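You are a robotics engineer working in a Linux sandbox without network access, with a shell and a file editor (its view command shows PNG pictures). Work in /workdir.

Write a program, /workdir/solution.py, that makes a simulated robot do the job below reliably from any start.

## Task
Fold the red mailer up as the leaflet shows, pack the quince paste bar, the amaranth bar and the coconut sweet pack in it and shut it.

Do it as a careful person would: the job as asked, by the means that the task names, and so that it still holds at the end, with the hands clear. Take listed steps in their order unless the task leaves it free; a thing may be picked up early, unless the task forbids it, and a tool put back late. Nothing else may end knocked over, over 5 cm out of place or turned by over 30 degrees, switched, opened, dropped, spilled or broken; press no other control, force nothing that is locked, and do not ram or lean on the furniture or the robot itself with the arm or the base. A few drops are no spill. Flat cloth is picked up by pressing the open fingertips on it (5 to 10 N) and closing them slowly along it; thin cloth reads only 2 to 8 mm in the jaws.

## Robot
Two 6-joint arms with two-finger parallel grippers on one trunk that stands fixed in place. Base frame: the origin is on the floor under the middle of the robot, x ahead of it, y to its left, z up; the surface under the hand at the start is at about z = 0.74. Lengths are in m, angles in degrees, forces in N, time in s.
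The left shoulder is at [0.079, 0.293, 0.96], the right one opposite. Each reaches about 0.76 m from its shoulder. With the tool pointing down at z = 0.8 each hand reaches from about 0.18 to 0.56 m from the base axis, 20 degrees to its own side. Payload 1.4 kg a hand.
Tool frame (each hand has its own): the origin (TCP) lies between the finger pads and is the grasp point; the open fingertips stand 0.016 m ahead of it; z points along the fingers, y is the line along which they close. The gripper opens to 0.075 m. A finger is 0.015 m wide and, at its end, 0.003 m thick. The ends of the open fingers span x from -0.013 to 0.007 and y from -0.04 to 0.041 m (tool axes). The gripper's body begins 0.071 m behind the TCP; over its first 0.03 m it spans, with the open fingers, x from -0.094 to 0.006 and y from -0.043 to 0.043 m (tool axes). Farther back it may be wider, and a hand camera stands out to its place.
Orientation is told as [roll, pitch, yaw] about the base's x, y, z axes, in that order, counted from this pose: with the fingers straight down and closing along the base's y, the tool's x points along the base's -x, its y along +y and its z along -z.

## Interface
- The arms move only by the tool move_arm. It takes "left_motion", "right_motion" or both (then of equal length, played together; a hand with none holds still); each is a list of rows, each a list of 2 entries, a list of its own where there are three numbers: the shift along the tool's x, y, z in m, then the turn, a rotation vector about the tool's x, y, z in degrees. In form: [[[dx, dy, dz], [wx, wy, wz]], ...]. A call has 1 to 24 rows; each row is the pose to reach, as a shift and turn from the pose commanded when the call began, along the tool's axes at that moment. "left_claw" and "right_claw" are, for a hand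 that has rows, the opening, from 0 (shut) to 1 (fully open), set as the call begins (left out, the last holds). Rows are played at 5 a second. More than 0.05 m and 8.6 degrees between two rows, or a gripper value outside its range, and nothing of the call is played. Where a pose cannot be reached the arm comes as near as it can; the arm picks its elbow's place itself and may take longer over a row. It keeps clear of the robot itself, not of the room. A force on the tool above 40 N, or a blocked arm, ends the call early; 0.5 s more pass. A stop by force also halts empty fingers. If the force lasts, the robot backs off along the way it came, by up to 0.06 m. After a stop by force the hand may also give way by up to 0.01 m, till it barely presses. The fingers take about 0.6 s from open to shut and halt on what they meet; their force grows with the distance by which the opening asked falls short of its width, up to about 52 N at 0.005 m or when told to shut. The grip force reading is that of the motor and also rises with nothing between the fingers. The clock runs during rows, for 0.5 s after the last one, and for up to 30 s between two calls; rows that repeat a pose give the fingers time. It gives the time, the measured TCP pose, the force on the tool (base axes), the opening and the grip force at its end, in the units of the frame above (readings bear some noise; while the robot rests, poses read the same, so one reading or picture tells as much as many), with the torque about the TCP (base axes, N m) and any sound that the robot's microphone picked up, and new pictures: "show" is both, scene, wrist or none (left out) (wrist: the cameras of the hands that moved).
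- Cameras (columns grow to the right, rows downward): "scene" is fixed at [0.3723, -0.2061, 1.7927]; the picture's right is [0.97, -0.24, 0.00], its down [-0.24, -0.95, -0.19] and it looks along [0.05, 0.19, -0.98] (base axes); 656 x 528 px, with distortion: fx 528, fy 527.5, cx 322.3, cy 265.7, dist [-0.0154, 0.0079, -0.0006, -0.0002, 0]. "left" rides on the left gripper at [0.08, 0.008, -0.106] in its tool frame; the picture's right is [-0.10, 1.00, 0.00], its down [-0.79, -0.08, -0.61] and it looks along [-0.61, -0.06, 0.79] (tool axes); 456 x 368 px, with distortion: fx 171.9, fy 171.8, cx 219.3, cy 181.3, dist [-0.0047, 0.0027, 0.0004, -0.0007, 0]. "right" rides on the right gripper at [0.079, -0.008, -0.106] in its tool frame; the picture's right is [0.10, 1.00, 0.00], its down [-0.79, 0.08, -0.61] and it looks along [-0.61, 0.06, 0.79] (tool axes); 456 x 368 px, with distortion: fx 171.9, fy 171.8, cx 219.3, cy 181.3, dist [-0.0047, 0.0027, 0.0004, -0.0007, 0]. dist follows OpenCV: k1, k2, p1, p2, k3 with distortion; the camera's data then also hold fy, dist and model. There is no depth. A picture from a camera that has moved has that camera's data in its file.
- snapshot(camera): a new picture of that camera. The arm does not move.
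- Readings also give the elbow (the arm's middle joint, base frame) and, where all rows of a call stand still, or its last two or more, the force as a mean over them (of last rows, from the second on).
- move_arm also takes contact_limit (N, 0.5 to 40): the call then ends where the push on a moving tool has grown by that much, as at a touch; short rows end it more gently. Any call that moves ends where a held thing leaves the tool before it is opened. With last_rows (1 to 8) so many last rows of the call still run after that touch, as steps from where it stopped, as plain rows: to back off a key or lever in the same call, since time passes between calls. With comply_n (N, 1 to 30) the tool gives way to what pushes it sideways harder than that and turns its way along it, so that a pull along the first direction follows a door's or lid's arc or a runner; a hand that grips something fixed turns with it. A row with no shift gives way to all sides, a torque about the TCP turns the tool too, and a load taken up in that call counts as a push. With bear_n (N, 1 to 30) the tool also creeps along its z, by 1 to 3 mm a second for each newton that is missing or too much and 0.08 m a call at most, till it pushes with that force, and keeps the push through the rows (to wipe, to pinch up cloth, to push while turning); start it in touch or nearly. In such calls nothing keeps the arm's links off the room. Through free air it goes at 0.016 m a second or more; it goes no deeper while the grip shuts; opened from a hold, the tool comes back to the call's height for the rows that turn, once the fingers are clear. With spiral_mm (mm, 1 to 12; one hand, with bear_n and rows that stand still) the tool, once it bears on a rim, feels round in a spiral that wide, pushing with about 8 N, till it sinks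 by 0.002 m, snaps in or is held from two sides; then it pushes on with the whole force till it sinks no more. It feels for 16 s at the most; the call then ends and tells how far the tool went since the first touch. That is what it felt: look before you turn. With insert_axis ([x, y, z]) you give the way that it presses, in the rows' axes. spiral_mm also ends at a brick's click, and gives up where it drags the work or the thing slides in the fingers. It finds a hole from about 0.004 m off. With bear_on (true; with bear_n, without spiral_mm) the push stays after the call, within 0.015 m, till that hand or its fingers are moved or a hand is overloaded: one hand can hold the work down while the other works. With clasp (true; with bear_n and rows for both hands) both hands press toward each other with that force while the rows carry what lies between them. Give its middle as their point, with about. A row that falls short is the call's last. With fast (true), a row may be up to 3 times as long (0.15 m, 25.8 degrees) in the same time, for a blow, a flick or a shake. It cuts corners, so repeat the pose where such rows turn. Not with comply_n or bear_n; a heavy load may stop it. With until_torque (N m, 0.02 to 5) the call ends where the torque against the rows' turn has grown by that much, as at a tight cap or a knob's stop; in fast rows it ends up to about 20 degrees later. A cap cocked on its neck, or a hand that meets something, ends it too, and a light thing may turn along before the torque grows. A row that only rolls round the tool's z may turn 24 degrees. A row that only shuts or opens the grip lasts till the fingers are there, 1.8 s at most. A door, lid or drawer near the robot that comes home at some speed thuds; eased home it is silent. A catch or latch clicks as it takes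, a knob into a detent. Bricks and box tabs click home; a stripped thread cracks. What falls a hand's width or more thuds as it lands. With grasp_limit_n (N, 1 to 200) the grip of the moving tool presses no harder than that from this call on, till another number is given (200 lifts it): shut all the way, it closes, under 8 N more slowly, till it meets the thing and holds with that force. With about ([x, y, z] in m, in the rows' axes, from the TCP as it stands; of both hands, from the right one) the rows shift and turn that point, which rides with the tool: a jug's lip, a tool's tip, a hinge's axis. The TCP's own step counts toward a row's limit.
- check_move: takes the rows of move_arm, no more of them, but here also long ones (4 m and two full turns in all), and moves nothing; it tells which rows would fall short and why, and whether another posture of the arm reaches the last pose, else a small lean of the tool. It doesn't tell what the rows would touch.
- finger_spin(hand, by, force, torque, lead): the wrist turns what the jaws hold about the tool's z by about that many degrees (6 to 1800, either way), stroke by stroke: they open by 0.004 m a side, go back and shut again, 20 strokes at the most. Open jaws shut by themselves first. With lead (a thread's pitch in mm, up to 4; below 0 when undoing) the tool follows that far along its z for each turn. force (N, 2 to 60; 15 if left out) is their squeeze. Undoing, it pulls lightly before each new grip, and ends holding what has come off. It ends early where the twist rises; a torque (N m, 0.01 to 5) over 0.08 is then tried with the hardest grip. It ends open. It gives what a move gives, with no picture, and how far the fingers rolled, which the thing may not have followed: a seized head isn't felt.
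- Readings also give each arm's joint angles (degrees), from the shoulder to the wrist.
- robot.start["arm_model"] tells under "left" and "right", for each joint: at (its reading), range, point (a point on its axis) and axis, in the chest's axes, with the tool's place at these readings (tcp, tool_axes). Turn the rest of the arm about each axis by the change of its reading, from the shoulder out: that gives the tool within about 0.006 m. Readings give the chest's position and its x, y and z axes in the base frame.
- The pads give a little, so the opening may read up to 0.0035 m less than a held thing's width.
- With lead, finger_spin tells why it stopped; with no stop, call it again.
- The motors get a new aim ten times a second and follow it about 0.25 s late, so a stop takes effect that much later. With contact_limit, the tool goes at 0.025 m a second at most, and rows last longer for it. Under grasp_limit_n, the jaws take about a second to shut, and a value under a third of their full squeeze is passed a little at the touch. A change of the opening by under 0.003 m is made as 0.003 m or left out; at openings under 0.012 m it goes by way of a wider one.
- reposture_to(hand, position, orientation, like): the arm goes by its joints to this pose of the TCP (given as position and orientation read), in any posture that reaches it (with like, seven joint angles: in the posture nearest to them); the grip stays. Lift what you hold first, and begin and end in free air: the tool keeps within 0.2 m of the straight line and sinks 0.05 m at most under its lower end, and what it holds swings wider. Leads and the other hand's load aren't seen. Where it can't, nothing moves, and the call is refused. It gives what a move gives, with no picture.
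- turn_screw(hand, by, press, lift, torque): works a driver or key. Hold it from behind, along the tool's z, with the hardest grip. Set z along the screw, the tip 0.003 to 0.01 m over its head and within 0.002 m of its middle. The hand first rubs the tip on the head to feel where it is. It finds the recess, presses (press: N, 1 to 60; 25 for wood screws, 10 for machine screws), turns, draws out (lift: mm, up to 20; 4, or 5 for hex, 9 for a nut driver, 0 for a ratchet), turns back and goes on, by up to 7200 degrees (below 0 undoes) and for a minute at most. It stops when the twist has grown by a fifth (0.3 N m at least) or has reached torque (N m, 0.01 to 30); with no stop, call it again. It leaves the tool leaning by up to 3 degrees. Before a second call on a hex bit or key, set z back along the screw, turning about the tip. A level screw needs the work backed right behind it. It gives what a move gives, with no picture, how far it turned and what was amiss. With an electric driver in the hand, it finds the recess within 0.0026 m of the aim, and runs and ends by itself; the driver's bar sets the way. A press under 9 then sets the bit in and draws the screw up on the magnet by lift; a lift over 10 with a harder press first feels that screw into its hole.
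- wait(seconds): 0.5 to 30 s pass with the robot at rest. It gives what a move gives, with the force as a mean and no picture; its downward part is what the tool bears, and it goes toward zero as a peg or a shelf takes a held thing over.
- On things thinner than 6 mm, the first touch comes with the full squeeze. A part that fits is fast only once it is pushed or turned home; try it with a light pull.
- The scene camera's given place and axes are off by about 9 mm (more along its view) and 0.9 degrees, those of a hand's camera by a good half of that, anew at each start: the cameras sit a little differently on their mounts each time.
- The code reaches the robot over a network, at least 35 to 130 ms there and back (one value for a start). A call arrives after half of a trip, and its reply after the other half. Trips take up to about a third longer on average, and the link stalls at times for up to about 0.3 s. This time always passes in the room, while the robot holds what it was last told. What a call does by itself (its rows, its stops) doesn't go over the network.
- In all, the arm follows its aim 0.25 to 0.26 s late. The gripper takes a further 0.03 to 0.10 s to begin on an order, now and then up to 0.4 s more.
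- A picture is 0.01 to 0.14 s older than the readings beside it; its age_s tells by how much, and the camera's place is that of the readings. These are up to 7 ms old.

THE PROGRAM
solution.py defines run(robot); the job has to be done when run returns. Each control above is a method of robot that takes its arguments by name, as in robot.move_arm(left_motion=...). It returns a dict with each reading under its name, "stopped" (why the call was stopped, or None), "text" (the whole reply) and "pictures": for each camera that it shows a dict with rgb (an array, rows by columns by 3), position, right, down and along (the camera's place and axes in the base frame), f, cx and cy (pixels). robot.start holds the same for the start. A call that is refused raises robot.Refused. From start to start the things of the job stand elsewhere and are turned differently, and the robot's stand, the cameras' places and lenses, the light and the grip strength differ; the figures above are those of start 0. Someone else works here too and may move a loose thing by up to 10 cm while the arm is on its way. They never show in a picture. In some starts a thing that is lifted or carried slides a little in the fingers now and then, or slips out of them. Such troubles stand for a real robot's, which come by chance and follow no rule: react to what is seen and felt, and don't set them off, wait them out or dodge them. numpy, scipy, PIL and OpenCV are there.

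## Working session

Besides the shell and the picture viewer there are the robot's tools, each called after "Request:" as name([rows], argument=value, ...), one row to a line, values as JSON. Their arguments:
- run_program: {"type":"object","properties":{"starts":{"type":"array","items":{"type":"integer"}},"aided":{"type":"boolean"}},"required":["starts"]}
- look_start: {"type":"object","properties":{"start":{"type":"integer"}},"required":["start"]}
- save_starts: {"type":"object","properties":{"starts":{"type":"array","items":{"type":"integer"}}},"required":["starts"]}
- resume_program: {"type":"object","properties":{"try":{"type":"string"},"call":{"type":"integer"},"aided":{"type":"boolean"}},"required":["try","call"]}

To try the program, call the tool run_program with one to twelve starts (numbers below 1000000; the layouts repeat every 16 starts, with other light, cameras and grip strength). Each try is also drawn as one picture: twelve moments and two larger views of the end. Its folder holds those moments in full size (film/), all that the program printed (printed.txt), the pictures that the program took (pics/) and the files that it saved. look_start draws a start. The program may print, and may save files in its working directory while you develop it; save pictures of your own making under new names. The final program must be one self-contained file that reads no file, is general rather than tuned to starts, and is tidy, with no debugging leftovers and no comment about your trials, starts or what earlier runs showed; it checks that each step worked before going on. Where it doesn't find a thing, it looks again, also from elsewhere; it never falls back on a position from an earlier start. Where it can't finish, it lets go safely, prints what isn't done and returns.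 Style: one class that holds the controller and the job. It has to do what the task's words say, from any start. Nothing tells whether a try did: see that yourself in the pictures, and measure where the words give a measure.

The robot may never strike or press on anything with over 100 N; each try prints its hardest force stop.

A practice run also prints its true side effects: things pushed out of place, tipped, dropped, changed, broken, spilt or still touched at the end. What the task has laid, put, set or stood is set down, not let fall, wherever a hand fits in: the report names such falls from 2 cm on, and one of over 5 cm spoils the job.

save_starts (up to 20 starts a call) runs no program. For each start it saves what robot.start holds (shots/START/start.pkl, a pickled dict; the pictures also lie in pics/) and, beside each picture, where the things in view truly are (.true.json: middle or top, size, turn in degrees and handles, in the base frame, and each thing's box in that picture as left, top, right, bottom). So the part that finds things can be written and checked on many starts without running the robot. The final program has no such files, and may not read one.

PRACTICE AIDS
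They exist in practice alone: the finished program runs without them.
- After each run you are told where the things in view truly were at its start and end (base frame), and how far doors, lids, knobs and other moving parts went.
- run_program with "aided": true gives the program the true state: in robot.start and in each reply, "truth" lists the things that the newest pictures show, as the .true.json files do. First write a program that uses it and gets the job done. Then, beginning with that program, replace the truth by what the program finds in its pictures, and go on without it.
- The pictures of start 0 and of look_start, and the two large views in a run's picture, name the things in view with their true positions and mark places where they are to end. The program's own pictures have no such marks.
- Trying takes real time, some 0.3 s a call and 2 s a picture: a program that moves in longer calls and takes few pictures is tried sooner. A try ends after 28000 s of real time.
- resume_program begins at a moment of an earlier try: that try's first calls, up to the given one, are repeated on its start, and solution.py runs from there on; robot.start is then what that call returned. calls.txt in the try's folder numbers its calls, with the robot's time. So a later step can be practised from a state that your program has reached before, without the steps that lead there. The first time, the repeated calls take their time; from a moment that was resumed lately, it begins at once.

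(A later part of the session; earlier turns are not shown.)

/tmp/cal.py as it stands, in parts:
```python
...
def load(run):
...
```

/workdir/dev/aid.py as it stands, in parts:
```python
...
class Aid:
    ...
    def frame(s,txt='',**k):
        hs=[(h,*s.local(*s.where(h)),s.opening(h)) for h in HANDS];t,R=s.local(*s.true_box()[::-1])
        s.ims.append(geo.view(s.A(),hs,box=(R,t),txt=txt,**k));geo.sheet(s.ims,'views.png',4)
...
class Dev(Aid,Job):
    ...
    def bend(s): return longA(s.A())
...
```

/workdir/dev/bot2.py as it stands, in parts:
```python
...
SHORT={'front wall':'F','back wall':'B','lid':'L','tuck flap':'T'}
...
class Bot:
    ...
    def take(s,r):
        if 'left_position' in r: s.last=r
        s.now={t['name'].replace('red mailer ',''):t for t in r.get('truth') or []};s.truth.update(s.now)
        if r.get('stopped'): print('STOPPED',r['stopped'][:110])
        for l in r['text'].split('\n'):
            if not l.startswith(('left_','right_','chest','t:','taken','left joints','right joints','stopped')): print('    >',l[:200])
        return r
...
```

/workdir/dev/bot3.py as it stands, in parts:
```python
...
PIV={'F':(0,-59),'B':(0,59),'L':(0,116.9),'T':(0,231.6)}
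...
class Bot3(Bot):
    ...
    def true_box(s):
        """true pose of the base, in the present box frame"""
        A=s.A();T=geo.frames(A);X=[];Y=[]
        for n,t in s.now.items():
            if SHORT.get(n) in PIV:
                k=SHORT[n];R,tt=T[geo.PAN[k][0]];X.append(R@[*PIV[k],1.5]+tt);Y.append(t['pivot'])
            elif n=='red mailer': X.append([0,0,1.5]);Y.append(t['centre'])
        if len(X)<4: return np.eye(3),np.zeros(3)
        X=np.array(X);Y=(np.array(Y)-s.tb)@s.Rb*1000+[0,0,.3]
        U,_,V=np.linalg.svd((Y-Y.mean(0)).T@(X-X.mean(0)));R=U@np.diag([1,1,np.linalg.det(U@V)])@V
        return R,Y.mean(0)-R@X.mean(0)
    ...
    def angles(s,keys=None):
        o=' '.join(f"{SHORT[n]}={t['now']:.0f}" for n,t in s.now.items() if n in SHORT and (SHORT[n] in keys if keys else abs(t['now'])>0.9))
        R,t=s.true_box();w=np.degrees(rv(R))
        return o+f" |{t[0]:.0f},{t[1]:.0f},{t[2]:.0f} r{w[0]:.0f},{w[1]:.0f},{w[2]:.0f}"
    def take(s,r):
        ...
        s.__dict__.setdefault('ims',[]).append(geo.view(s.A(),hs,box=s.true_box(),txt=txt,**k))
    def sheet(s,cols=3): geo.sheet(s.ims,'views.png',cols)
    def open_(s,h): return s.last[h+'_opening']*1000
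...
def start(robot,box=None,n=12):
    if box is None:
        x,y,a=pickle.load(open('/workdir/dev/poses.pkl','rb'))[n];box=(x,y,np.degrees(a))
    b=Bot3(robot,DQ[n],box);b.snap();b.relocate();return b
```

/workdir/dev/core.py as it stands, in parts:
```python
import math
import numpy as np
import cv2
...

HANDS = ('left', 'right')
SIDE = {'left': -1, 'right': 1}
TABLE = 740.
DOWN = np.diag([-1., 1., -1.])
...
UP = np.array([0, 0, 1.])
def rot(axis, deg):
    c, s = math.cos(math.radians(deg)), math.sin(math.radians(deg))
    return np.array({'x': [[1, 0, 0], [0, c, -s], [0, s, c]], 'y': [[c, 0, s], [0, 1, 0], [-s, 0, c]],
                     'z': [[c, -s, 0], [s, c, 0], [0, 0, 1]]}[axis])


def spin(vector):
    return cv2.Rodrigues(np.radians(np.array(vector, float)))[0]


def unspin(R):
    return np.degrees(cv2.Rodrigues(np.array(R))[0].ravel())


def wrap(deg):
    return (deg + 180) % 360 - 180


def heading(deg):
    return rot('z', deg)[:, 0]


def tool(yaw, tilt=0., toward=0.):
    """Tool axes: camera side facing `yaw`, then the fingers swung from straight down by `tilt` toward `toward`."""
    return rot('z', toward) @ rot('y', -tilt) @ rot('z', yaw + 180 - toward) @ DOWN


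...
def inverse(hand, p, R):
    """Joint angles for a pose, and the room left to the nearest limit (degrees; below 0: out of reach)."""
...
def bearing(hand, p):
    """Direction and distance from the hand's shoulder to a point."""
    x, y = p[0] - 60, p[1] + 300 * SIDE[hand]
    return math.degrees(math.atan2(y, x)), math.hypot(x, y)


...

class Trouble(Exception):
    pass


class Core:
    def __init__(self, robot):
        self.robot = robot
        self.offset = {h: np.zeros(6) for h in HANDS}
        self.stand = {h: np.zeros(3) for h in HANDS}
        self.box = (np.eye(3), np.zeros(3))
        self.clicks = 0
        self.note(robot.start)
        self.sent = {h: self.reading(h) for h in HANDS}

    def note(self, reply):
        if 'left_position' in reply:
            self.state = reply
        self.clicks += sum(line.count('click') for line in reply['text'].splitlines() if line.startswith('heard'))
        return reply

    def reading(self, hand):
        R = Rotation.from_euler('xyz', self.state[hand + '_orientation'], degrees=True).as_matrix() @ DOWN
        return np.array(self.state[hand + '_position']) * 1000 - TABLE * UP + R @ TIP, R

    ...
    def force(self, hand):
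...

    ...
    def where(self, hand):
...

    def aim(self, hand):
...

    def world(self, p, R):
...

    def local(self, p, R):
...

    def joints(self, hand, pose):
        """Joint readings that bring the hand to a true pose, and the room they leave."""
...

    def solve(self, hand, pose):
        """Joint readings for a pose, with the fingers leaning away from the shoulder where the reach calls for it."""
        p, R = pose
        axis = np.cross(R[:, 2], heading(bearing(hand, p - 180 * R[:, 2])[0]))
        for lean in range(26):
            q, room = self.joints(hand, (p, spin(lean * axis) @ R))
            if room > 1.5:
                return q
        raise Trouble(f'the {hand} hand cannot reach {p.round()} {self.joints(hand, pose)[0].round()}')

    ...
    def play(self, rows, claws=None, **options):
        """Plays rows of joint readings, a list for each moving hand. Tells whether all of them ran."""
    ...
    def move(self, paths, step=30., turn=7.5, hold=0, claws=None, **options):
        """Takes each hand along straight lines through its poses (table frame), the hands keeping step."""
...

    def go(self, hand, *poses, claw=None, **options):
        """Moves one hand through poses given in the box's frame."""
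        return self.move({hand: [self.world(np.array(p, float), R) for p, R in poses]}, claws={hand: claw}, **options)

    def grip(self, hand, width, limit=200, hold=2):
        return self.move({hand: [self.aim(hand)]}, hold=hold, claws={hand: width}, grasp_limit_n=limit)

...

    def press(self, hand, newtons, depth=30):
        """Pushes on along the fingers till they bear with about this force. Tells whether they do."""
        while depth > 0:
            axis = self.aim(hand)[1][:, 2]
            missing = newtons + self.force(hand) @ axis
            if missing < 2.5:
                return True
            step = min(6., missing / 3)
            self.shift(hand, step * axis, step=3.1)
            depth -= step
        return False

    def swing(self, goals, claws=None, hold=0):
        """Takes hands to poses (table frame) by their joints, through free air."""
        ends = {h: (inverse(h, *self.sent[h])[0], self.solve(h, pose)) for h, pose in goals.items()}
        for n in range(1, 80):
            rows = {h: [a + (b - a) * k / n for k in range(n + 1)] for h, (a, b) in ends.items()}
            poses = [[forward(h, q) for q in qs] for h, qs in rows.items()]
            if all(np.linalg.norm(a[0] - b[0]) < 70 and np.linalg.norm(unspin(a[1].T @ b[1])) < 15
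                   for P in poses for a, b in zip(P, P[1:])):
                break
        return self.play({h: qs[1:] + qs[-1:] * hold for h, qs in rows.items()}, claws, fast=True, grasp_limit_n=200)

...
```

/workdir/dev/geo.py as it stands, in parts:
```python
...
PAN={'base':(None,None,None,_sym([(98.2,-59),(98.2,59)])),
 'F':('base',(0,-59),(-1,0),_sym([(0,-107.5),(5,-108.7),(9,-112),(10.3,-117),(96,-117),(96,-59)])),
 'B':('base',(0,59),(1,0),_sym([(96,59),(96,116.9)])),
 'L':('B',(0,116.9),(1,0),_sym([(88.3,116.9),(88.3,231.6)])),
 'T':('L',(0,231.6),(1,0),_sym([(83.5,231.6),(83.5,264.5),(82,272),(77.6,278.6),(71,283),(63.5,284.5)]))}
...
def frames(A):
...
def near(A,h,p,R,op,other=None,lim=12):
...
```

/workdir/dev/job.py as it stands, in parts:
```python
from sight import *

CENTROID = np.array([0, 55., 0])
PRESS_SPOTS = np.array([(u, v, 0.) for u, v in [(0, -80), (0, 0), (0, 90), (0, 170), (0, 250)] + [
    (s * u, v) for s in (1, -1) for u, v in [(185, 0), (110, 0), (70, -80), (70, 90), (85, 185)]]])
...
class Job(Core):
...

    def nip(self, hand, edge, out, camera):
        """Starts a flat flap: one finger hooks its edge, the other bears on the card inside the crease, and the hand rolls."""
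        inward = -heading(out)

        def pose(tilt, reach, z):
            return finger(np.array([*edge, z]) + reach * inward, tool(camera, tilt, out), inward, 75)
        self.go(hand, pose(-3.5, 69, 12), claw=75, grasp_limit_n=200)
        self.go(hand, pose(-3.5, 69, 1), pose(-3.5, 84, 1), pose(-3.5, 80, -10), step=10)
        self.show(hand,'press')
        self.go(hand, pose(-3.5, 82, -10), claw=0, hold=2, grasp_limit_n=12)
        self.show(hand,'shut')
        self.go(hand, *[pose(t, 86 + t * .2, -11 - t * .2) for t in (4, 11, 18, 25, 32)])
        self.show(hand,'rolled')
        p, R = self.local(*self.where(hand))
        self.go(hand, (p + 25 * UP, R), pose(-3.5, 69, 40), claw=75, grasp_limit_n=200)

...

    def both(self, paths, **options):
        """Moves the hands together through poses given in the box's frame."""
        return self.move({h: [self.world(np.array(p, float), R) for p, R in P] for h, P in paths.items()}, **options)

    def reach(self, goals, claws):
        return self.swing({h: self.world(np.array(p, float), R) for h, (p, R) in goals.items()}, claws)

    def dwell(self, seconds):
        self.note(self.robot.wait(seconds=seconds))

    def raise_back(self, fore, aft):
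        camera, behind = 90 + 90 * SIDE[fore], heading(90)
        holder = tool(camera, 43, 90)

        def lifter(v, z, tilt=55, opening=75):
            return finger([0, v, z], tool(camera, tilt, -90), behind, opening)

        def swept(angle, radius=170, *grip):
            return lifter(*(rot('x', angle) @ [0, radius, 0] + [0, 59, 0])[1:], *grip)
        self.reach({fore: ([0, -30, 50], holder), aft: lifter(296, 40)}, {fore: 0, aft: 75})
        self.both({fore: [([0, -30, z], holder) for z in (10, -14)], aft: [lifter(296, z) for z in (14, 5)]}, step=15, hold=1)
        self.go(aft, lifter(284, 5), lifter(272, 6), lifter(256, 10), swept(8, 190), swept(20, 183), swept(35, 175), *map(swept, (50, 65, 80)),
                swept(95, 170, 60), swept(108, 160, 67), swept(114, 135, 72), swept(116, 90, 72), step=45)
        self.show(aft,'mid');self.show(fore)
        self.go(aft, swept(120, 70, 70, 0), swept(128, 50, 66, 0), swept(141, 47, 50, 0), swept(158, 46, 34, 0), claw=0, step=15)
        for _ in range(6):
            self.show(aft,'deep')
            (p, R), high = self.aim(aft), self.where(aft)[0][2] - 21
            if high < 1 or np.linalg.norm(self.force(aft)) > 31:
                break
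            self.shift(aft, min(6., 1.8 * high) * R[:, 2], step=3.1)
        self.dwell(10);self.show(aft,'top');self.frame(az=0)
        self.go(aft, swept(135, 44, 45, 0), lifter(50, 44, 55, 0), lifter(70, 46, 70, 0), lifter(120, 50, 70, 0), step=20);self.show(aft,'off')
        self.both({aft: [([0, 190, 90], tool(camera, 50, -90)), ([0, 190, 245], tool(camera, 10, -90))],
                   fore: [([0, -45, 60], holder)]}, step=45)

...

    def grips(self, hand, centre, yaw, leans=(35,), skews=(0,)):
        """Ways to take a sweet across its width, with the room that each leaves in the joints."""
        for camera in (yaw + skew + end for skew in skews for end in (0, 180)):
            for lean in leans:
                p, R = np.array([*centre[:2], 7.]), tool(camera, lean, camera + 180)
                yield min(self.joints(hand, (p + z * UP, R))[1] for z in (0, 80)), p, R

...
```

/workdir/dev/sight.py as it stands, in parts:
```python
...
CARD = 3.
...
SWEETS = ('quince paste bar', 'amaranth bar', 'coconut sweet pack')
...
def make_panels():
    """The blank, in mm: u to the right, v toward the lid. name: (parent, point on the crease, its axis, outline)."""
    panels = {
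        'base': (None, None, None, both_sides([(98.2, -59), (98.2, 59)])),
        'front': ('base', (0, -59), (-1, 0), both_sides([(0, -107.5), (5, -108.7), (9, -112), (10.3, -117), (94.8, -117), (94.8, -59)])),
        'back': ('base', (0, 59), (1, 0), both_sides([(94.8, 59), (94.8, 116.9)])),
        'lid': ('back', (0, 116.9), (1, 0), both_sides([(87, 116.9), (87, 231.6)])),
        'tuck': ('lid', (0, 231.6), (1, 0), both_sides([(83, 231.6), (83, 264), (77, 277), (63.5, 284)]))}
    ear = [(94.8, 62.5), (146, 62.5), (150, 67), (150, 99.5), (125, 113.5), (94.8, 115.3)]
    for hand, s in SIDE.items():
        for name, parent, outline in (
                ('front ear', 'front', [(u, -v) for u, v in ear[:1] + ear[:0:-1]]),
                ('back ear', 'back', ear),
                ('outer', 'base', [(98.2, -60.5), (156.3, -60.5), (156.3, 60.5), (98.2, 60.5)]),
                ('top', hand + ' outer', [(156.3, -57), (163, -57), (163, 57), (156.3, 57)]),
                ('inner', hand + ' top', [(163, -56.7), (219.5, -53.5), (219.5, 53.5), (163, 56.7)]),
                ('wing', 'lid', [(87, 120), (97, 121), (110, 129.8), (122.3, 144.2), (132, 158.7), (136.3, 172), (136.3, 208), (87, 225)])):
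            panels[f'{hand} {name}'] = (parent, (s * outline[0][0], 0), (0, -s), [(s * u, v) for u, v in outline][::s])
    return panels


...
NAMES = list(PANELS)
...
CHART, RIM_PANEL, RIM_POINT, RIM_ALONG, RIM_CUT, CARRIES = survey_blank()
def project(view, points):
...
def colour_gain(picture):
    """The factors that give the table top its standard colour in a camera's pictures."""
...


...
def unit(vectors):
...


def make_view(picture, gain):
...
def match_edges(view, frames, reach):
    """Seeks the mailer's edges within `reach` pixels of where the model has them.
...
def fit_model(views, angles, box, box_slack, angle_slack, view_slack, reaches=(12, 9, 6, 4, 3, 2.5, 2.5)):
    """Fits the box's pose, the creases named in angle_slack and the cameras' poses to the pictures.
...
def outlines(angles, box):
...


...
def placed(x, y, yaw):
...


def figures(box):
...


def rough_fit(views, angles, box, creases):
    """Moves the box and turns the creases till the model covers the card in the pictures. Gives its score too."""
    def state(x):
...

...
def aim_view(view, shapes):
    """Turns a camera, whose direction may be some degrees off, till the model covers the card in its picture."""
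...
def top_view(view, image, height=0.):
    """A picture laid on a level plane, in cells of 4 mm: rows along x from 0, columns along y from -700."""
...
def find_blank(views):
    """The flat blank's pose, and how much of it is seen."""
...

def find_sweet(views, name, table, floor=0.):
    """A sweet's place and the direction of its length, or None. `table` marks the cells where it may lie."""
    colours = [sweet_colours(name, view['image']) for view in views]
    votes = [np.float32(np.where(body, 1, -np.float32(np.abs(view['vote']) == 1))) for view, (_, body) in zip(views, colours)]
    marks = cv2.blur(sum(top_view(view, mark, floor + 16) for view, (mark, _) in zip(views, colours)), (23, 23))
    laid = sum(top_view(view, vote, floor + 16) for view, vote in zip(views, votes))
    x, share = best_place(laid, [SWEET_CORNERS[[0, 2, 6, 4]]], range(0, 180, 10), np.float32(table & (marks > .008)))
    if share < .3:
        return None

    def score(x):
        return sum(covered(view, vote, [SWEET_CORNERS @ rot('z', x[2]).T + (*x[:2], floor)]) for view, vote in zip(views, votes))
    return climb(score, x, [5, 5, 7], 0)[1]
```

```bash
cd /workdir/dev; python - <<'E'
import re
s=open('core.py').read()
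s=s.replace('''class Trouble(Exception):
    pass


''','')
s=s.replace("raise Trouble(f'the {hand} hand cannot reach {p.round()} {self.joints(hand, pose)[0].round()}')","raise RuntimeError(f'the {hand} hand cannot reach {p.round()}')")
s=s.replace('''        self.box = (np.eye(3), np.zeros(3))
        self.clicks = 0
''','''        self.rig, self.rig_weight, self.touches = np.zeros(36), np.diag(1 / RIG_SLACK), []
        self.gains = {camera: colour_gain(robot.start['pictures'][camera]) for camera in CAMERAS}
        self.box, self.bend = placed(0, 0, 0), dict.fromkeys(NAMES[1:], 0.)
        self.edge, self.bare, self.sweets = 0., None, {}
        self.clicks = 0
''')
a=s.index('    def go(self, hand');b=s.index('    def grip(self')
s=s[:a]+'''    def both(self, paths, **options):
        """Moves hands together through poses given in the box's frame."""
        if not self.move({h: [self.world(np.array(p, float), R) for p, R in P] for h, P in paths.items()}, **options):
            raise RuntimeError('a hand was stopped')

    def go(self, hand, *poses, claw=None, **options):
        self.both({hand: poses}, claws={hand: claw}, **options)

'''+s[b:]
a=s.index('    def press(self');b=s.index('    def swing(self')
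s=s[:a]+s[b:]
a=s.index("        return self.play({h: qs[1:] + qs[-1:] * hold")
s=s[:a]+'''        if not self.play({h: qs[1:] + qs[-1:] * hold for h, qs in rows.items()}, claws, fast=True, grasp_limit_n=200):
            raise RuntimeError('a hand was stopped on its way')

    def reach(self, goals, claws):
        self.swing({h: self.world(np.array(p, float), R) for h, (p, R) in goals.items()}, claws)

    def dwell(self, seconds):
        self.note(self.robot.wait(seconds=seconds))
'''
a=s.index('class Core:')
open('control.py','w').write('from sight import *\n\n\n'+s[a:])
open('core.py','w').write(s[:a].rstrip()+'\n')
s=open('core.py').read().replace("HANDS = ('left', 'right')\n","HANDS = ('left', 'right')\nCAMERAS = ('scene', *HANDS)\n");open('core.py','w').write(s)

e=open('eyes.py').read()
a=e.index('HOME =');b=e.index('class Eyes')
rig=e[a:b]
s=open('sight.py').read().rstrip()+'\n\n\n'+rig.rstrip()+'\n';open('sight.py','w').write(s)
E
cat > eyes.py <<'E'
from control import *

CENTROID = np.array([0, 55., 0])
MIDDLE = np.array([400., 0, 0])
TOUR = (((270, -360, 190), 70), ((240, -130, 300), 70), ((250, -220, 190), -40), ((500, -200, 200), -10))


class Eyes(Core):
    def view(self, camera):
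        view = make_view(self.note(self.robot.snapshot(camera=camera))['pictures'][camera], self.gains[camera])
        view.update(camera=camera, joints=camera in HANDS and inverse(camera, *self.reading(camera))[0])
        view['R'], view['t'] = camera_pose(self.rig, view)
        return view

    def peer(self, eye, target, twist=0., cameras=CAMERAS):
        """Opens the hands, takes the right one's camera to `eye` and the left one's opposite, and gives the pictures."""
        poses = {h: glance(np.multiply(eye, (1, SIDE[h], 1)), target[h] if isinstance(target, dict) else target, twist * SIDE[h])
                 for h in HANDS}
        self.swing(poses, dict.fromkeys(HANDS, 75), hold=2)
        return [self.view(camera) for camera in cameras]

    def rest(self, cameras=CAMERAS):
        return self.peer((235, -365, 245), MIDDLE + 50 * UP, cameras=cameras)

    def peer_aside(self, x=430):
        return self.peer((260, -330, 290), {h: (x, -SIDE[h] * 400, 0) for h in HANDS})

    def adjust(self, views=()):
        """Fits the errors of the arms and the cameras, and the flat blank's pose, to pictures of it and to touches.
        Tells whether most of the pictures agree."""
        def misfit(x):
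            Rb, tb = placed(*x[36:])
            out = [self.rig_weight @ (x[:36] - self.rig), (x[36:] - figures(self.box)) / 100]
            for view, R, t, weight in seen:
                Rc, tc = camera_pose(x[:36], view)
                out.append(weight @ np.r_[Rb @ t + tb - tc, unspin(Rb @ R @ Rc.T)])
            for hand, q, opening, height in self.touches:
                p, R = true_pose(x, hand, q)
                out.append([p[2] - np.abs(R[2, :2]) @ (6.5, 3 + opening / 2) - height])
            return np.concatenate(out)
        x = np.r_[self.rig, figures(self.box)]
        for reaches in ((16, 12, 9, 6, 4, 3, 2.5), (6, 4, 3, 2.5, 2.5)):
            box, seen = placed(*x[36:]), []
            for view in views:
                view['R'], view['t'] = camera_pose(x[:36], view)
                if reaches[0] > 6:
                    aim_view(view, outlines(self.bend, box))
                fit = fit_model([view], self.bend, box, [0] * 6, {}, [[25, 25, 25, 5, 5, 5]], reaches)
                if fit['found'][:, 1].sum() > 30 and fit['found'][:, 1].mean() > .6:
                    spread = fit['spread'][6:, 6:] * .2 + np.diag([.3] * 3 + [.01] * 3) * (view['camera'] != 'scene')
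                    seen.append((view, box[0].T @ view['R'], box[0].T @ (view['t'] - box[1]), np.linalg.inv(np.linalg.cholesky(spread))))
            result = least_squares(misfit, x, loss='soft_l1', f_scale=1.5, x_scale=np.r_[RIG_SLACK, 5, 5, 1], ftol=1e-4, max_nfev=25)
            x = result.x
        errors = np.linalg.norm(result.fun[39:39 + 6 * len(seen)].reshape(-1, 6), axis=1);self.dbg=(errors,result.fun[39+6*len(seen):])
        agreed = (errors < 8).sum() >= .7 * len(views)
        if agreed:
            self.rig, self.box, self.touches = x[:36], placed(*x[36:]), []
            self.rig_weight = np.linalg.inv(np.linalg.cholesky(np.linalg.inv(result.jac.T @ result.jac)[:36, :36]))
            for hand in HANDS:
                self.offset[hand], self.stand[hand] = arm_errors(self.rig, hand)[:2]
        for view in views:
            view['R'], view['t'] = camera_pose(self.rig, view)
        return agreed

    def touched(self, hand, height):
        """Notes that a fingertip now rests on something this high."""
        self.touches.append((hand, inverse(hand, *self.reading(hand))[0], self.opening(hand), height))

    def centroid(self):
        return self.box[0] @ CENTROID + self.box[1]

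    def calibrate(self):
        """Finds the flat blank and looks at it from all round, to learn where the hands and cameras truly are."""
        for _ in range(3):
            views = self.rest()
            self.box = placed(*find_blank(views)[0])
            for eye, twist in TOUR:
                views += self.peer(eye, (self.centroid() + MIDDLE) / 2, twist, HANDS)
            if self.adjust(views):
                return views
        raise RuntimeError('the flat mailer was not found')

    def chart_table(self, views):
        """Finds the table's near edge, and the cells of its top that are bare."""
        wood = sum(top_view(view, view['vote'] == -1) for view in views)
        card = sum(top_view(view, view['vote'] == 1) for view in views)
        other = sum(top_view(view, np.abs(view['vote'] + .4) < .1) for view in views)
        top, floor = (wood > other + card).sum(1), (other + card > wood).sum(1)
        self.edge = 4. * np.argmin(np.cumsum(top - floor)[:110])
        self.bare = wood > card + other / 2

    def spot(self, views, name, near=None, within=130):
        """Notes where the pictures show a sweet on the table, near a place if one is given. Tells whether they do."""
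        x, y = np.meshgrid(np.arange(0, 900, 4.), np.arange(-700, 700, 4.), indexing='ij')
        area = (x > self.edge) & (x < self.edge + 470) & (near is None or np.hypot(x - near[0], y - near[1]) < within)
        self.sweets[name] = find_sweet(views, name, area)
        return self.sweets[name] is not None

    def seek(self, name):
        """Looks round the table for a sweet."""
        for look in (self.peer_aside, self.rest, lambda: self.peer((400, -200, 260), MIDDLE + (150, 0, 0)), lambda: self.peer_aside(300)):
            if self.spot(look(), name):
                return
        raise RuntimeError(f'the {name} was not found')

    def look(self, **expected):
        """Finds the box's pose and the angles of its creases, of which those named may have been turned as given."""
        self.judge(self.rest(), expected)

    def judge(self, views, expected):
        guesses = [dict(self.bend, **expected)] + [self.bend] * bool(expected)
        _, angles, box = max((rough_fit(views, guess, self.box, list(expected)) for guess in guesses), key=lambda fit: fit[0])
        slacks = {name: 10 if name in expected else 4 for name in self.bend if self.bend[name] or name in expected}
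        fit = fit_model(views, angles, box, [10, 10, 0, 0, 0, 4], slacks, [[.7, .7, .7, .15, .15, .15]] * len(views))
        self.bend, self.box = fit['angles'], fit['box']
        return fit
E
sed -n 1,20p control.py; grep -n "Trouble\|park\|locate" *.py | grep -v "^bot"
```

```text
from sight import *


class Core:
    def __init__(self, robot):
        self.robot = robot
        self.offset = {h: np.zeros(6) for h in HANDS}
        self.stand = {h: np.zeros(3) for h in HANDS}
        self.rig, self.rig_weight, self.touches = np.zeros(36), np.diag(1 / RIG_SLACK), []
        self.gains = {camera: colour_gain(robot.start['pictures'][camera]) for camera in CAMERAS}
        self.box, self.bend = placed(0, 0, 0), dict.fromkeys(NAMES[1:], 0.)
        self.edge, self.bare, self.sweets = 0., None, {}
        self.clicks = 0
        self.note(robot.start)
        self.sent = {h: self.reading(h) for h in HANDS}

    def note(self, reply):
        if 'left_position' in reply:
            self.state = reply
        self.clicks += sum(line.count('click') for line in reply['text'].splitlines() if line.startswith('heard'))
aid.py:43:    def relocate(s):
aid.py:82:        if not (robot.start['t']>0 and s.recall()): s.relocate()
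aid.py:85:    def locate(s): s.snap();s.relocate();print(s.boxtxt())
job.py:54:            self.locate()
job.py:55:        raise Trouble('the blank could not be slid into place')
job.py:95:            self.park(*(h for h in HANDS if h != hand))
job.py:105:            self.locate()
```

```bash
cd /workdir; cat runs/019_start12/printed.txt | cut -c1-170 | head -50; cat runs/028_start12/printed.txt | cut -c1-150| head -40; cat runs/049_start12/printed.txt | cut -c1-150 | head -30
```

```text
box 386,15 yaw -83.6 {'left': array([-19.6,  -7.6,   0.5]), 'right': array([11.8,  2.9, -4.8])}
#4 down l(-84,189,3) e(1,4,-7) F(-2,-5,3) o0  |0,1,0 r-0,0,-0
#4 down r(110,0,0) e(-0,0,-10) F(0,-2,2) o0  |0,1,0 r-0,0,-0
#5 end l(-119,-51,-0) e(3,7,-1) F(1,1,-1) o0  |50,-36,1 r0,0,47
#5 end r(85,111,8) e(2,-4,9) F(0,-1,1) o0  |50,-36,1 r0,0,47
box 356,-38 yaw -36.4
#10 down l(-88,183,-1) e(-3,-2,-11) F(-1,-0,2) o0  |-0,-0,1 r-0,-0,-0
#10 down r(-1,-79,0) e(-1,1,-10) F(-1,-1,2) o0  |-0,-0,1 r-0,-0,-0
#11 end l(-127,116,-0) e(6,5,2) F(3,2,3) o0  |21,-7,1 r-0,-0,16
#11 end r(85,-57,0) e(-8,-5,1) F(-3,-3,4) o0  |21,-7,1 r-0,-0,16
box 369,-57 yaw -20.7
#16 down l(-93,182,-0) e(-8,-3,-10) F(-1,0,2) o0  |-0,-0,0 r0,-0,0
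#16 down r(10,-76,0) e(10,4,-10) F(-1,-1,4) o0  |-0,-0,0 r0,-0,0
#17 end l(-108,162,0) e(9,6,2) F(3,3,6) o0  |7,-5,1 r-0,-0,7
#17 end r(50,-65,-0) e(-6,-3,1) F(-3,-2,4) o0  |7,-5,1 r-0,-0,7
box 375,-64 yaw -14.1
#22 down l(-96,179,-0) e(-11,-6,-10) F(-1,1,3) o0  |-0,-0,0 r-0,0,-0
#22 down r(-65,-78,-0) e(5,2,-10) F(-1,-1,5) o0  |-0,-0,0 r-0,0,-0
#23 end l(-97,178,-0) e(8,4,2) F(3,3,8) o0  |6,0,0 r-0,-0,3
#23 end r(-32,-81,-0) e(-6,-1,1) F(-3,-2,5) o0  |6,0,0 r-0,-0,3
box 380,-65 yaw -11.3
#28 down l(-94,181,-0) e(-9,-4,-10) F(-1,0,2) o0  |0,-0,0 r-0,0,0
#28 down r(-64,-79,0) e(6,1,-10) F(-1,-1,2) o0  |0,-0,0 r-0,0,0
#29 end l(-95,181,-0) e(7,3,1) F(4,2,8) o0  |3,-0,1 r-0,0,1
#29 end r(-42,-81,-0) e(-7,-2,1) F(-3,-1,5) o0  |3,-0,1 r-0,0,1
box 383,-66 yaw -9.8
#34 down l(-93,181,-1) e(-8,-4,-11) F(-1,1,3) o0  |0,-0,0 r-0,0,-0
#34 down r(-63,-77,-0) e(7,3,-10) F(-1,-0,3) o0  |0,-0,0 r-0,0,-0
#35 end l(-93,183,-0) e(7,2,2) F(4,2,9) o0  |1,1,0 r-0,-0,0
#35 end r(-48,-79,0) e(-8,-2,2) F(-2,-1,4) o0  |1,1,0 r-0,-0,0
box 384,-65 yaw -9.3
#40 down l(-93,183,-0) e(-8,-2,-10) F(-0,0,3) o0  |0,0,0 r-0,-0,0
#40 down r(-62,-78,-0) e(8,2,-10) F(-1,-1,4) o0  |0,0,0 r-0,-0,0
#41 end l(-94,184,-0) e(6,2,2) F(3,2,8) o0  |1,1,1 r-0,-0,0
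#41 end r(-49,-79,0) e(-7,-2,2) F(-3,-1,4) o0  |1,1,1 r-0,-0,0
box 385,-64 yaw -8.8
#46 down l(-92,183,-0) e(-7,-2,-10) F(-1,-0,3) o0  |0,-0,0 r-0,0,0
#46 down r(-63,-79,0) e(7,1,-10) F(-1,-1,3) o0  |0,-0,0 r-0,0,0
#47 end l(-93,183,-1) e(6,2,1) F(4,2,9) o0  |1,1,1 r-0,-0,0
#47 end r(-50,-79,-0) e(-6,-1,1) F(-3,-1,4) o0  |1,1,1 r-0,-0,0
box 386,-63 yaw -8.3
Traceback (most recent call last):
  File "solution.py", line 6, in run
    b.slide(400,0,0)
    ~~~~~~~^^^^^^^^^
  File "/workdir/dev/job.py", line 61, in slide
#4 press r(30,-79,-1) e(0,-5,12) F(3,-0,25) o74  |-1,4,0 r0,-0,0
#5 shut r(30,-78,-0) e(-0,-6,12) F(1,-4,23) o69  |-1,2,0 r-0,-0,0
#6 rolled r(31,-65,16) e(1,-9,14) F(-0,-1,9) o44 F=1 |-1,1,0 r0,0,-0
F=1 |0,0,0 r0,-0,0
#9 press r(31,-79,-1) e(1,-5,12) F(2,-0,23) o74 F=1 |-1,5,0 r0,-0,0
#10 shut r(31,-79,-1) e(1,-7,12) F(2,-4,23) o67 F=1 |-1,2,0 r0,-0,0
#11 rolled r(31,-68,18) e(1,-12,15) F(-1,-3,11) o50 F=10 |-1,3,0 r-0,-0,0
F=10 |0,0,1 r-0,-0,-0
box 385,-58 yaw -8.2
#17 press l(28,245,-1) e(-2,4,11) F(1,1,19) o75 F=10 |-0,-2,1 r-0,0,0
#18 shut l(28,244,-1) e(-2,5,11) F(3,3,19) o71 F=10 |-0,-0,1 r-0,0,-0
#19 rolled l(29,230,15) e(-1,6,12) F(1,-0,10) o44 F=10 T=9 |-0,0,1 r-0,0,0
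F=10 T=9 |0,0,1 r-0,0,0
box 384,-59 yaw -8.2
sent not recalled
#9 top l(-3,6,20) e(-3,-3,15) F(-1,11,17) o0 B=161 F=10 L=-29 |0,3,0 r-0,-0,0
#10 off l(-2,119,50) e(-2,-1,-0) F(-4,-1,2) o0 B=96 F=10 L=-12 |0,4,0 r-0,0,0
box 385,-55 yaw -8.1
B=96 F=10 L=-12 T=11 lbe=-44 rbe=-44 |0,0,0 r-0,0,0
#19 top r(-31,-25,32) e(-3,-5,1) F(1,-8,4) o0 B=96 F=140 L=-12 |0,0,0 r-0,0,-0
box 385,-55 yaw -8.2
B=96 F=80 L=-12 T=11 lbe=-44 rbe=-44 |0,0,0 r-0,0,0
left [-40.  -51.5  38. ] 11 (11, np.float64(22.428872013082085))
box 381,-4 yaw -90.2
B=90 F=80 L=-12 T=11 lbe=-44 rbe=-44 |0,0,0 r-0,-0,-0
box 381,-4 yaw -90.3
    > the left forearm leant on something, up to 8 N
box 381,-5 yaw -90.4
box 381,-4 yaw -90.2
54 B=88 F=74 L=-14 T=11 lbe=-45 lfe=77 rbe=-45 rfe=75 |0,0,0 r-0,-0,-0
```

```bash
cd /workdir/dev; python - <<'E'
s=open('job.py').read()
a=s.index('    def nip(self')
head='''from eyes import *

PRESS_SPOTS = np.array([(u, v, 0.) for u, v in [(0, -80), (0, 0), (0, 90), (0, 170), (0, 250)] + [
    (s * u, v) for s in (1, -1) for u, v in [(185, 0), (110, 0), (70, -80), (70, 90), (85, 185)]]])
INLAND = cv2.erode(np.uint8(CHART >= 0), np.ones((41, 41)), borderValue=0)
SLOTS = dict(zip(SWEETS, (52, -52, 0)))
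OTHER = dict(zip(HANDS, HANDS[::-1]))


def upright(hand, p):
    """A pose with the fingers down, or as near to that as the reach allows."""
    toward, far = bearing(hand, p)
    return p, tool(180, min(40., max(0., far - 400) / 4), toward)


class Job(Eyes):
    def stroke(self, course, spots):
        """The poses of both hands, as far as they can follow a course from these two spots and stay on the card."""
        poses = []
        for (R, t), (lagging, origin) in course:
            tips = spots @ R.T + t
            cells = np.clip((((tips - origin) @ lagging)[:, :2] + (230, 125)) * 2, 0, (919, 839)).astype(int)
            pair = {h: upright(h, p) for h, p in zip(HANDS, tips)}
            if (tips[0, 1] - tips[1, 1] < 130 or tips[:, 0].min() < max(self.edge + 25, 240) or not INLAND[cells[:, 1], cells[:, 0]].all()
                    or any(self.joints(h, pose)[1] < 6 for h, pose in pair.items())):
                break
            poses.append(pair)
        return poses

    def slide(self, shift, turn):
        """Slides the flat blank under two pressing hands. They slip on it, so they go farther than it is to go."""
        centre, now = self.centroid(), figures(self.box)[2]
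        far = np.linalg.norm(shift)

        def pose(k, gain, slack):
            R = rot('z', now + k * (gain * turn + slack * np.clip(turn, -4, 4)))
            return R, centre + k * (gain * shift + slack * min(far, 8) * unit(shift)) - R @ CENTROID
        course = [(pose(k, 1.5, 1), pose(k, 1, 0)) for k in np.linspace(0, 1, int(far / 16 + abs(turn) / 5.5) + 3)]
        pairs = [np.array([a, b]) for a in PRESS_SPOTS for b in PRESS_SPOTS if 190 < np.linalg.norm(a - b) < 340]
        poses = max((self.stroke(course, pair) for pair in pairs), key=lambda P: len(P) and
                    len(P) - max(bearing(h, pair[h][0])[1] for pair in P for h in HANDS) / 500);print('stroke',len(poses),len(course),shift.round(),round(turn))
        if len(poses) < 2:
            raise RuntimeError('the hands cannot reach the flat mailer')
        self.swing({h: (p + 70 * UP, R) for h, (p, R) in poses[0].items()}, dict.fromkeys(HANDS, 0))
        self.move({h: [(p + 14 * UP, R)] for h, (p, R) in poses[0].items()})
        self.move({h: [self.aim(h)] for h in HANDS}, hold=9, bear_n=4);self.show('left','down');self.show('right','down')
        for hand in HANDS:
            self.touched(hand, CARD)
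        self.sent = {h: self.reading(h) for h in HANDS}
        low = {h: self.where(h)[0][2] - 1.5 for h in HANDS}
        self.move({h: [(pair[h][0] + low[h] * UP, pair[h][1]) for pair in poses[1:]] for h in HANDS}, hold=2, bear_n=4)
        self.sent = {h: self.reading(h) for h in HANDS}
        self.move({h: [(self.aim(h)[0] + 70 * UP, self.aim(h)[1])] for h in HANDS})

    def lay_out(self):
        """Brings the flat blank in front of the robot, its lid to one side."""
        for _ in range(12):
            views = self.rest()
            self.box = placed(*find_blank(views)[0]);self.compare('flat')
            shift, turn = (self.station, 0, 0) - self.centroid(), wrap(-2 * figures(self.box)[2]) / 2
            if np.linalg.norm(shift) < 22 and abs(turn) < 8:
                return
            self.slide(shift, turn * (np.linalg.norm(shift) < 90))
        raise RuntimeError('the flat mailer could not be slid into place')

'''
s=head+s[a:]
a=s.index('    def both(self');b=s.index('    def raise_back')
s=s[:a]+s[b:]
a=s.index('    def grips(self')
s=s[:a]+'''    def best_grip(self, name, leans=(35,), rolls=(0,), skews=(0, 14, -14)):
        """The hand and the pose that take a sweet across its width most squarely, or None if none is within reach."""
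        x, y, yaw = self.sweets[name]
        hand, grips = HANDS[int(y < 0)], []
        for skew, end, lean, roll in itertools.product(skews, (0, 180), leans, rolls):
            camera = yaw + skew + end
            p, R = np.array([x, y, 7 + .55 * abs(roll)]), spin(roll * heading(camera)) @ tool(camera, lean, camera + 180)
            room = min(self.joints(hand, (p + z * UP, R))[1] for z in (0, 40))
            if room > 3 and min(p[0], (p + R @ [80, 0, -122])[0] + 40, (p + R @ [-44, 0, -180])[0] - 10) > 180:
                grips.append((abs(skew) + abs(lean - 35) / 3 + 4 * abs(roll) - min(room, 25) / 4, hand, p, R))
        return min(grips, key=lambda grip: grip[0])[1:] if grips else None

    def take(self, name, **ways):
        """Goes for a sweet, looks again from above it and grips it. Gives the grip, or None if the sweet has to be sought anew."""
        hand, p, R = self.best_grip(name, **ways)
        self.swing({hand: (p + 75 * UP, R)}, {hand: 75}, hold=2)
        found = self.spot([self.view(hand)], name, near=p) and self.best_grip(name, **ways);self.compare(name)
        if found and found[0] == hand and np.linalg.norm(found[1] - p) < 25 and np.linalg.norm(unspin(found[2] @ R.T)) < 30:
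            _, p, R = found
            self.move({hand: [(p + 32 * UP, R)]})
            if self.move({hand: [(p, R)]}, step=8, hold=1, contact_limit=12):
                self.grip(hand, 0, limit=5, hold=6);self.show(hand,'gripped')
                if self.holding(hand):
                    return found
            self.grip(hand, 75)
            self.shift(hand, 75 * UP)
        return None

    def holding(self, hand):
        return 36 < self.opening(hand) < 52

    def free_spot(self, name):
        """A bare place for a sweet beside the work, or None."""
        x, y = np.meshgrid(np.arange(0, 900, 4.), np.arange(-700, 700, 4.), indexing='ij')
        own = self.sweets[name]
        free = cv2.blur(np.float32(self.bare | (np.hypot(x - own[0], y - own[1]) < 60)), (29, 25)) > .93
        free &= (x > max(self.edge + 75, 320)) & (x < 520) & (y * np.sign(own[1]) > 375) & (np.abs(y) < 560)
        for other in self.sweets.values():
            if other is not None and other is not own:
                free &= np.hypot((x - other[0]) / 125, (y - other[1]) / 100) > 1
        cost = np.where(free, np.hypot(x - 420, 2 * np.abs(y) - 760), np.inf)
        return np.array([x.flat[cost.argmin()], y.flat[cost.argmin()], 0]) if free.any() else None

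    def set_aside(self, name):
        """Puts a sweet where it is out of the way and easy to take."""
        ways = dict(leans=(35, 20, 0, 42, -20), rolls=(0, 8, -8), skews=(0, 14, -14, 28, -28))
        spot = self.free_spot(name)
        grip = spot is not None and self.best_grip(name, **ways) and self.take(name, **ways)
        if grip:
            hand, p, R = grip
            q, Rq = spot + p * UP, rot('z', 90 - math.degrees(math.atan2(R[1, 1], R[0, 1]))) @ R
            if self.move({hand: [(p + 36 * UP, R), (q + 36 * UP, Rq)]}, step=40) and self.holding(hand):
                self.move({hand: [(q, Rq)]}, step=15, hold=2)
            self.grip(hand, 75);self.show(hand,'set')
            self.shift(hand, 75 * UP)

    def clear_room(self, names, margin=350):
        """Sets those sweets aside that are in the way or hard to take, one after another."""
        for _ in range(len(names) + 3):
            views = self.peer_aside()
            self.bare = chart_bare(views)
            for name in names:
                self.spot(views, name) or self.seek(name);self.compare(name)
            awkward = [name for name in names if (abs(self.sweets[name][1]) < margin or not self.best_grip(name))
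                       and self.free_spot(name) is not None]
            if not awkward:
                return
            for name in {self.sweets[name][1] > 0: name for name in awkward}.values():
                self.set_aside(name)

    def pack(self, name):
        self.clear_room([name], 200)
        grip = self.best_grip(name) and self.take(name)
        if not grip:
            return
        (hand, p, R), u = grip, SLOTS[name]
        R_in = rot('y', -u / 5) @ tool(270, 35, 90)

        def above(height):
            return self.world(np.array([u, 4, 13.]) + height * rot('y', -u / 5) @ UP, R_in)
        beside = self.world(np.array([SIDE[hand] * 260, -10, 45.]), R_in)
        way = [(p + 36 * UP, R), beside, self.world(np.array([SIDE[hand] * 190, -5, 93.]), R_in), above(80)]
        if self.move({hand: way}, step=40, hold=1) and self.holding(hand):
            self.move({hand: [above(0)]}, step=20, hold=2);self.show(hand,'down')
            self.grip(hand, self.opening(hand) + 8)
            self.move({hand: [above(80)]})
'''
open('job.py','w').write(s)
s=open('core.py').read().replace('import math\n','import itertools\nimport math\n');open('core.py','w').write(s)
e=open('eyes.py').read()
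a=e.index('    def chart_table');b=e.index('    def spot')
e=e[:a]+e[b:]
open('eyes.py','w').write(e)
s=open('sight.py').read()
s=s.replace('''def find_sweet(''','''def chart_ground(views):
    """For each cell of the top view, how many pictures show wood there, how many card and how many something else."""
    return [sum(top_view(view, np.abs(view['vote'] - vote) < .1) for view in views) for vote in (-1, 1, -.4)]


def chart_bare(views):
    wood, card, other = chart_ground(views)
    return wood > card + other / 2


def find_edge(views):
    """How far ahead the table begins."""
    wood, card, other = chart_ground(views)
    return 4. * np.argmin(np.cumsum(np.sign(wood - card - other).sum(1))[:110])


def find_sweet(''')
open('sight.py','w').write(s)
s=open('control.py').read().replace("self.edge, self.bare, self.sweets = 0., None, {}","self.edge, self.station, self.bare, self.sweets = 0., 400., None, {}");open('control.py','w').write(s)
E
cat > aid.py <<'E'
"""dev helper: logging against the truth, checkpoints"""
from job import *
import geo,pickle,os,glob,time
from bot2 import SHORT
from bot3 import PIV
np.set_printoptions(precision=1,suppress=True,linewidth=200)
LONGN={'F':'front','B':'back','L':'lid','T':'tuck'}
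for h in HANDS:
    for k,n in (('fe','front ear'),('be','back ear'),('o','outer'),('t','top'),('i','inner'),('w','wing')): LONGN[h[0]+k]=h+' '+n
SHORTN={v:k for k,v in LONGN.items()}
def longA(A): return {LONGN[k]:a for k,a in A.items()}
def draw(view,frames,sc=2,reach=3):
    im=cv2.resize(np.clip(view['image']*1.3,0,255).astype(np.uint8)[...,::-1],None,fx=sc,fy=sc,interpolation=cv2.INTER_CUBIC)
    P,panel,n,off,sky=match_edges(view,frames,reach)
    for a,o,k in zip(project(view,P),off,sky): cv2.circle(im,tuple(np.clip((a+.5)*sc-.5,-9e3,9e3).round().astype(int)),1,((0,255,0) if k else (255,255,0)) if abs(o)<1.5 else (255,0,255),-1)
    return im
def stream(fn):
    with open(fn,'rb') as f:
        while f.peek(1): yield pickle.load(f)
KEEP=('offset','stand','rig','rig_weight','touches','gains','box','bend','edge','station','bare','sweets','sent','truth','gauge','packed')
class Dev(Job):
    truth=None;gauge=np.zeros(3);loud=();keys=None;cheat=False;frames=None
    def __init__(s,robot):
        s.n=int(os.getcwd().split('start')[-1]);s.base=0
        if robot.start['t']>0:
            s.robot=robot;s.clicks=0;s.note(robot.start);now=np.r_[s.state['left_position'],s.state['right_position']];best=(9e9,)
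            for fn in sorted(glob.glob(f'/workdir/runs/*start{s.n}/ckpt.pkl')):
                for t,x,c,d in stream(fn):
                    e=np.abs(x-now).max()*1000+abs(s.state['t']-t)
                    if e<=best[0]: best=(e,c,d)
            new=s.truth;vars(s).update(best[2]);s.truth.update(new);s.calls=best[1];print('resumed',round(best[0],1),best[1])
        else: Job.__init__(s,robot)
    def mark(s,tag):
        with open('ckpt.pkl','ab') as f: pickle.dump((s.state['t'],np.r_[s.state['left_position'],s.state['right_position']],s.moved,{k:getattr(s,k) for k in KEEP if hasattr(s,k)}),f)
        print(f"== {tag} @{s.moved} t={s.state['t']:.0f}")
    def note(s,r):
        if s.truth is None: s.truth={};s.calls=-1;s.ims=[];s.now={};s.pend=[]
        s.calls+=1
        new={t['name'].replace('red mailer ',''):t for t in r.get('truth') or []};s.truth.update(new)
        s.now=new if 'left_position' in r else {**s.now,**new}
        if 'left_position' in r: s.moved=s.calls
        for l in r['text'].split('\n'):
            if not l.startswith(('left_','right_','chest','t:','taken','left joints','right joints','stops so','pictures')) and l.strip() and 'rows ran' not in l: print('   >#',s.calls,l[:130])
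        for c,p in (r.get('pictures') or {}).items(): s.raw=p
        return super().note(r)
    def view(s,camera):
        v=super().view(camera)
        with open('views.pkl','ab') as f: pickle.dump(dict(id=s.calls,cam=camera,pic=s.raw,joints=v['joints'],gain=s.gains[camera],rig=s.rig,A=longA(s.A()),box=s.true_box(),sweets={n:s.truth.get(n) for n in SWEETS}),f)
        v['id']=s.calls;return v
    def A(s): return {k:0. for k in SHORT.values()}|{SHORT[n]:t['now'] for n,t in s.truth.items() if n in SHORT}
    def true_box(s):
        A=s.A();T=geo.frames(A);X=[];Y=[]
        for n,t in s.now.items():
            if SHORT.get(n) in PIV:
                k=SHORT[n];R,tt=T[geo.PAN[k][0]];X.append(R@[*PIV[k],1.5]+tt);Y.append(t['pivot'])
            elif n=='red mailer': X.append([0,0,1.5]);Y.append(t['centre'])
        if len(X)<4: return s.box
        X=np.array(X);Y=np.array(Y)*1000-[0,0,739.7]
        U,_,V=np.linalg.svd((Y-Y.mean(0)).T@(X-X.mean(0)));R=U@np.diag([1,1,np.linalg.det(U@V)])@V
        return R,Y.mean(0)-R@X.mean(0)
    def adjust(s,views=()):
        t0=time.process_time();ok=super().adjust(views);d=np.array(figures(s.box))-figures(s.true_box());d[2]=wrap(d[2])
        if ok: s.gauge=d
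        print('adjust',ok,len(s.dbg[0]),'/',len(views),'worst',np.sort(s.dbg[0])[-2:],'touch',s.dbg[1],'gauge',d,'%.0fs'%(time.process_time()-t0));return ok
    def box_error(s):
        d=np.array(figures(s.box))-figures(s.true_box())-s.gauge;d[2]=wrap(d[2]);return d
    def compare(s,what):
        if not s.truth: return
        if what=='flat': print('flat',np.array(figures(s.box)).round(),'err',s.box_error().round());return
        t=s.truth.get(what);e=s.sweets.get(what)
        if t is None or e is None: print(what[:3],e,'truth',t and t['centre']);return
        d=np.array(e)-[*(np.array(t['centre'][:2])*1000),t['yaw']+90]-s.gauge;d[2]=wrap(2*d[2])/2
        if np.abs(d).max()>5 or 'sweets' in s.loud: print(what[:3],np.round(e),'err',d.round())
    def judge(s,views,expected):
        with open('looks.pkl','ab') as f: pickle.dump(dict(ids=[v['id'] for v in views],bend=s.bend,box=s.box,expected=expected,gauge=s.gauge),f)
        t0=time.process_time();fit=super().judge(views,expected)
        if not s.truth: print('look',' '.join(f"{SHORTN[k]}={s.bend[k]:.0f}" for k in expected),np.array(figures(s.box)).round());return fit
        A=longA(s.A());d=s.box_error()
        print('look',' '.join(f"{SHORTN[k]}={a:.0f}"+(f"({s.bend[k]:.0f})" if abs(s.bend[k]-a)>2.5 else '') for k,a in A.items() if k in expected or abs(s.bend[k]-a)>6),
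              np.array(figures(s.true_box())).round(),'err',d.round(),'%.2f %.0fs'%(fit['found'][:,1].mean(),time.process_time()-t0))
        if s.cheat: s.bend=A;s.box=placed(*(figures(s.true_box())+s.gauge))
        return fit
    def angles(s,keys=None):
        o=' '.join(f"{k}={a:.0f}" for k,a in sorted(s.A().items()) if (k in keys if keys else abs(a)>0.9))
        R,t=s.true_box();t,R=s.local(t+[*s.gauge[:2],0],rot('z',s.gauge[2])@R);w=unspin(R)
        return o+f" |{t[0]:.0f},{t[1]:.0f},{t[2]:.0f} r{w[0]:.0f},{w[1]:.0f},{w[2]:.0f}"
    def show(s,h,tag=''):
        p,R=s.local(*s.where(h));a=s.local(*s.aim(h))[0];F=s.box[0].T@s.force(h)
        l=f"#{s.calls} {tag} {h[0]}({p[0]:.0f},{p[1]:.0f},{p[2]:.0f}) e({p[0]-a[0]:.0f},{p[1]-a[1]:.0f},{p[2]-a[2]:.0f}) F({F[0]:.0f},{F[1]:.0f},{F[2]:.0f}) o{s.opening(h):.0f} {s.angles(s.keys)}"
        with open('show.txt','a') as f: f.write(l+'\n')
        if s.loud is True or tag in s.loud: print(l)
        if s.frames is not None: s.frame(txt=tag,**s.frames)
    def frame(s,txt='',**k):
        hs=[(h,*s.local(*s.where(h)),s.opening(h)) for h in HANDS];t,R=s.local(*s.true_box()[::-1])
        s.ims.append(geo.view(s.A(),hs,box=(R,t),txt=txt,**k));geo.sheet(s.ims,'views.png',4)
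    def inside(s):
        o=''
        for n in SWEETS:
            t=s.truth[n];R,tt=s.true_box();p=R.T@(np.array(t['centre'])*1000-TABLE*UP-tt);o+=f"{n[:3]} {p[0]:.0f},{p[1]:.0f},{p[2]:.0f} y{wrap(2*(t['yaw']-figures((R,tt))[2]))/2:.0f} t{t['tilt']} | "
        return o
E
cat > ../solution.py <<'E'
import sys
sys.path.insert(0,'/workdir/dev')
from aid import *
def run(robot):
    b=Dev(robot);b.loud=('sweets','gripped','set')
    b.edge=find_edge(b.calibrate());b.station=np.clip(b.edge+100,388,420);print('edge',b.edge)
    b.clear_room(SWEETS);b.mark('cleared')
    b.lay_out();b.calibrate();b.rest(());b.mark('laid')
E
cd ..; python -c "
import sys;sys.path.insert(0,'dev');import aid"
```

```text
(no output)
```

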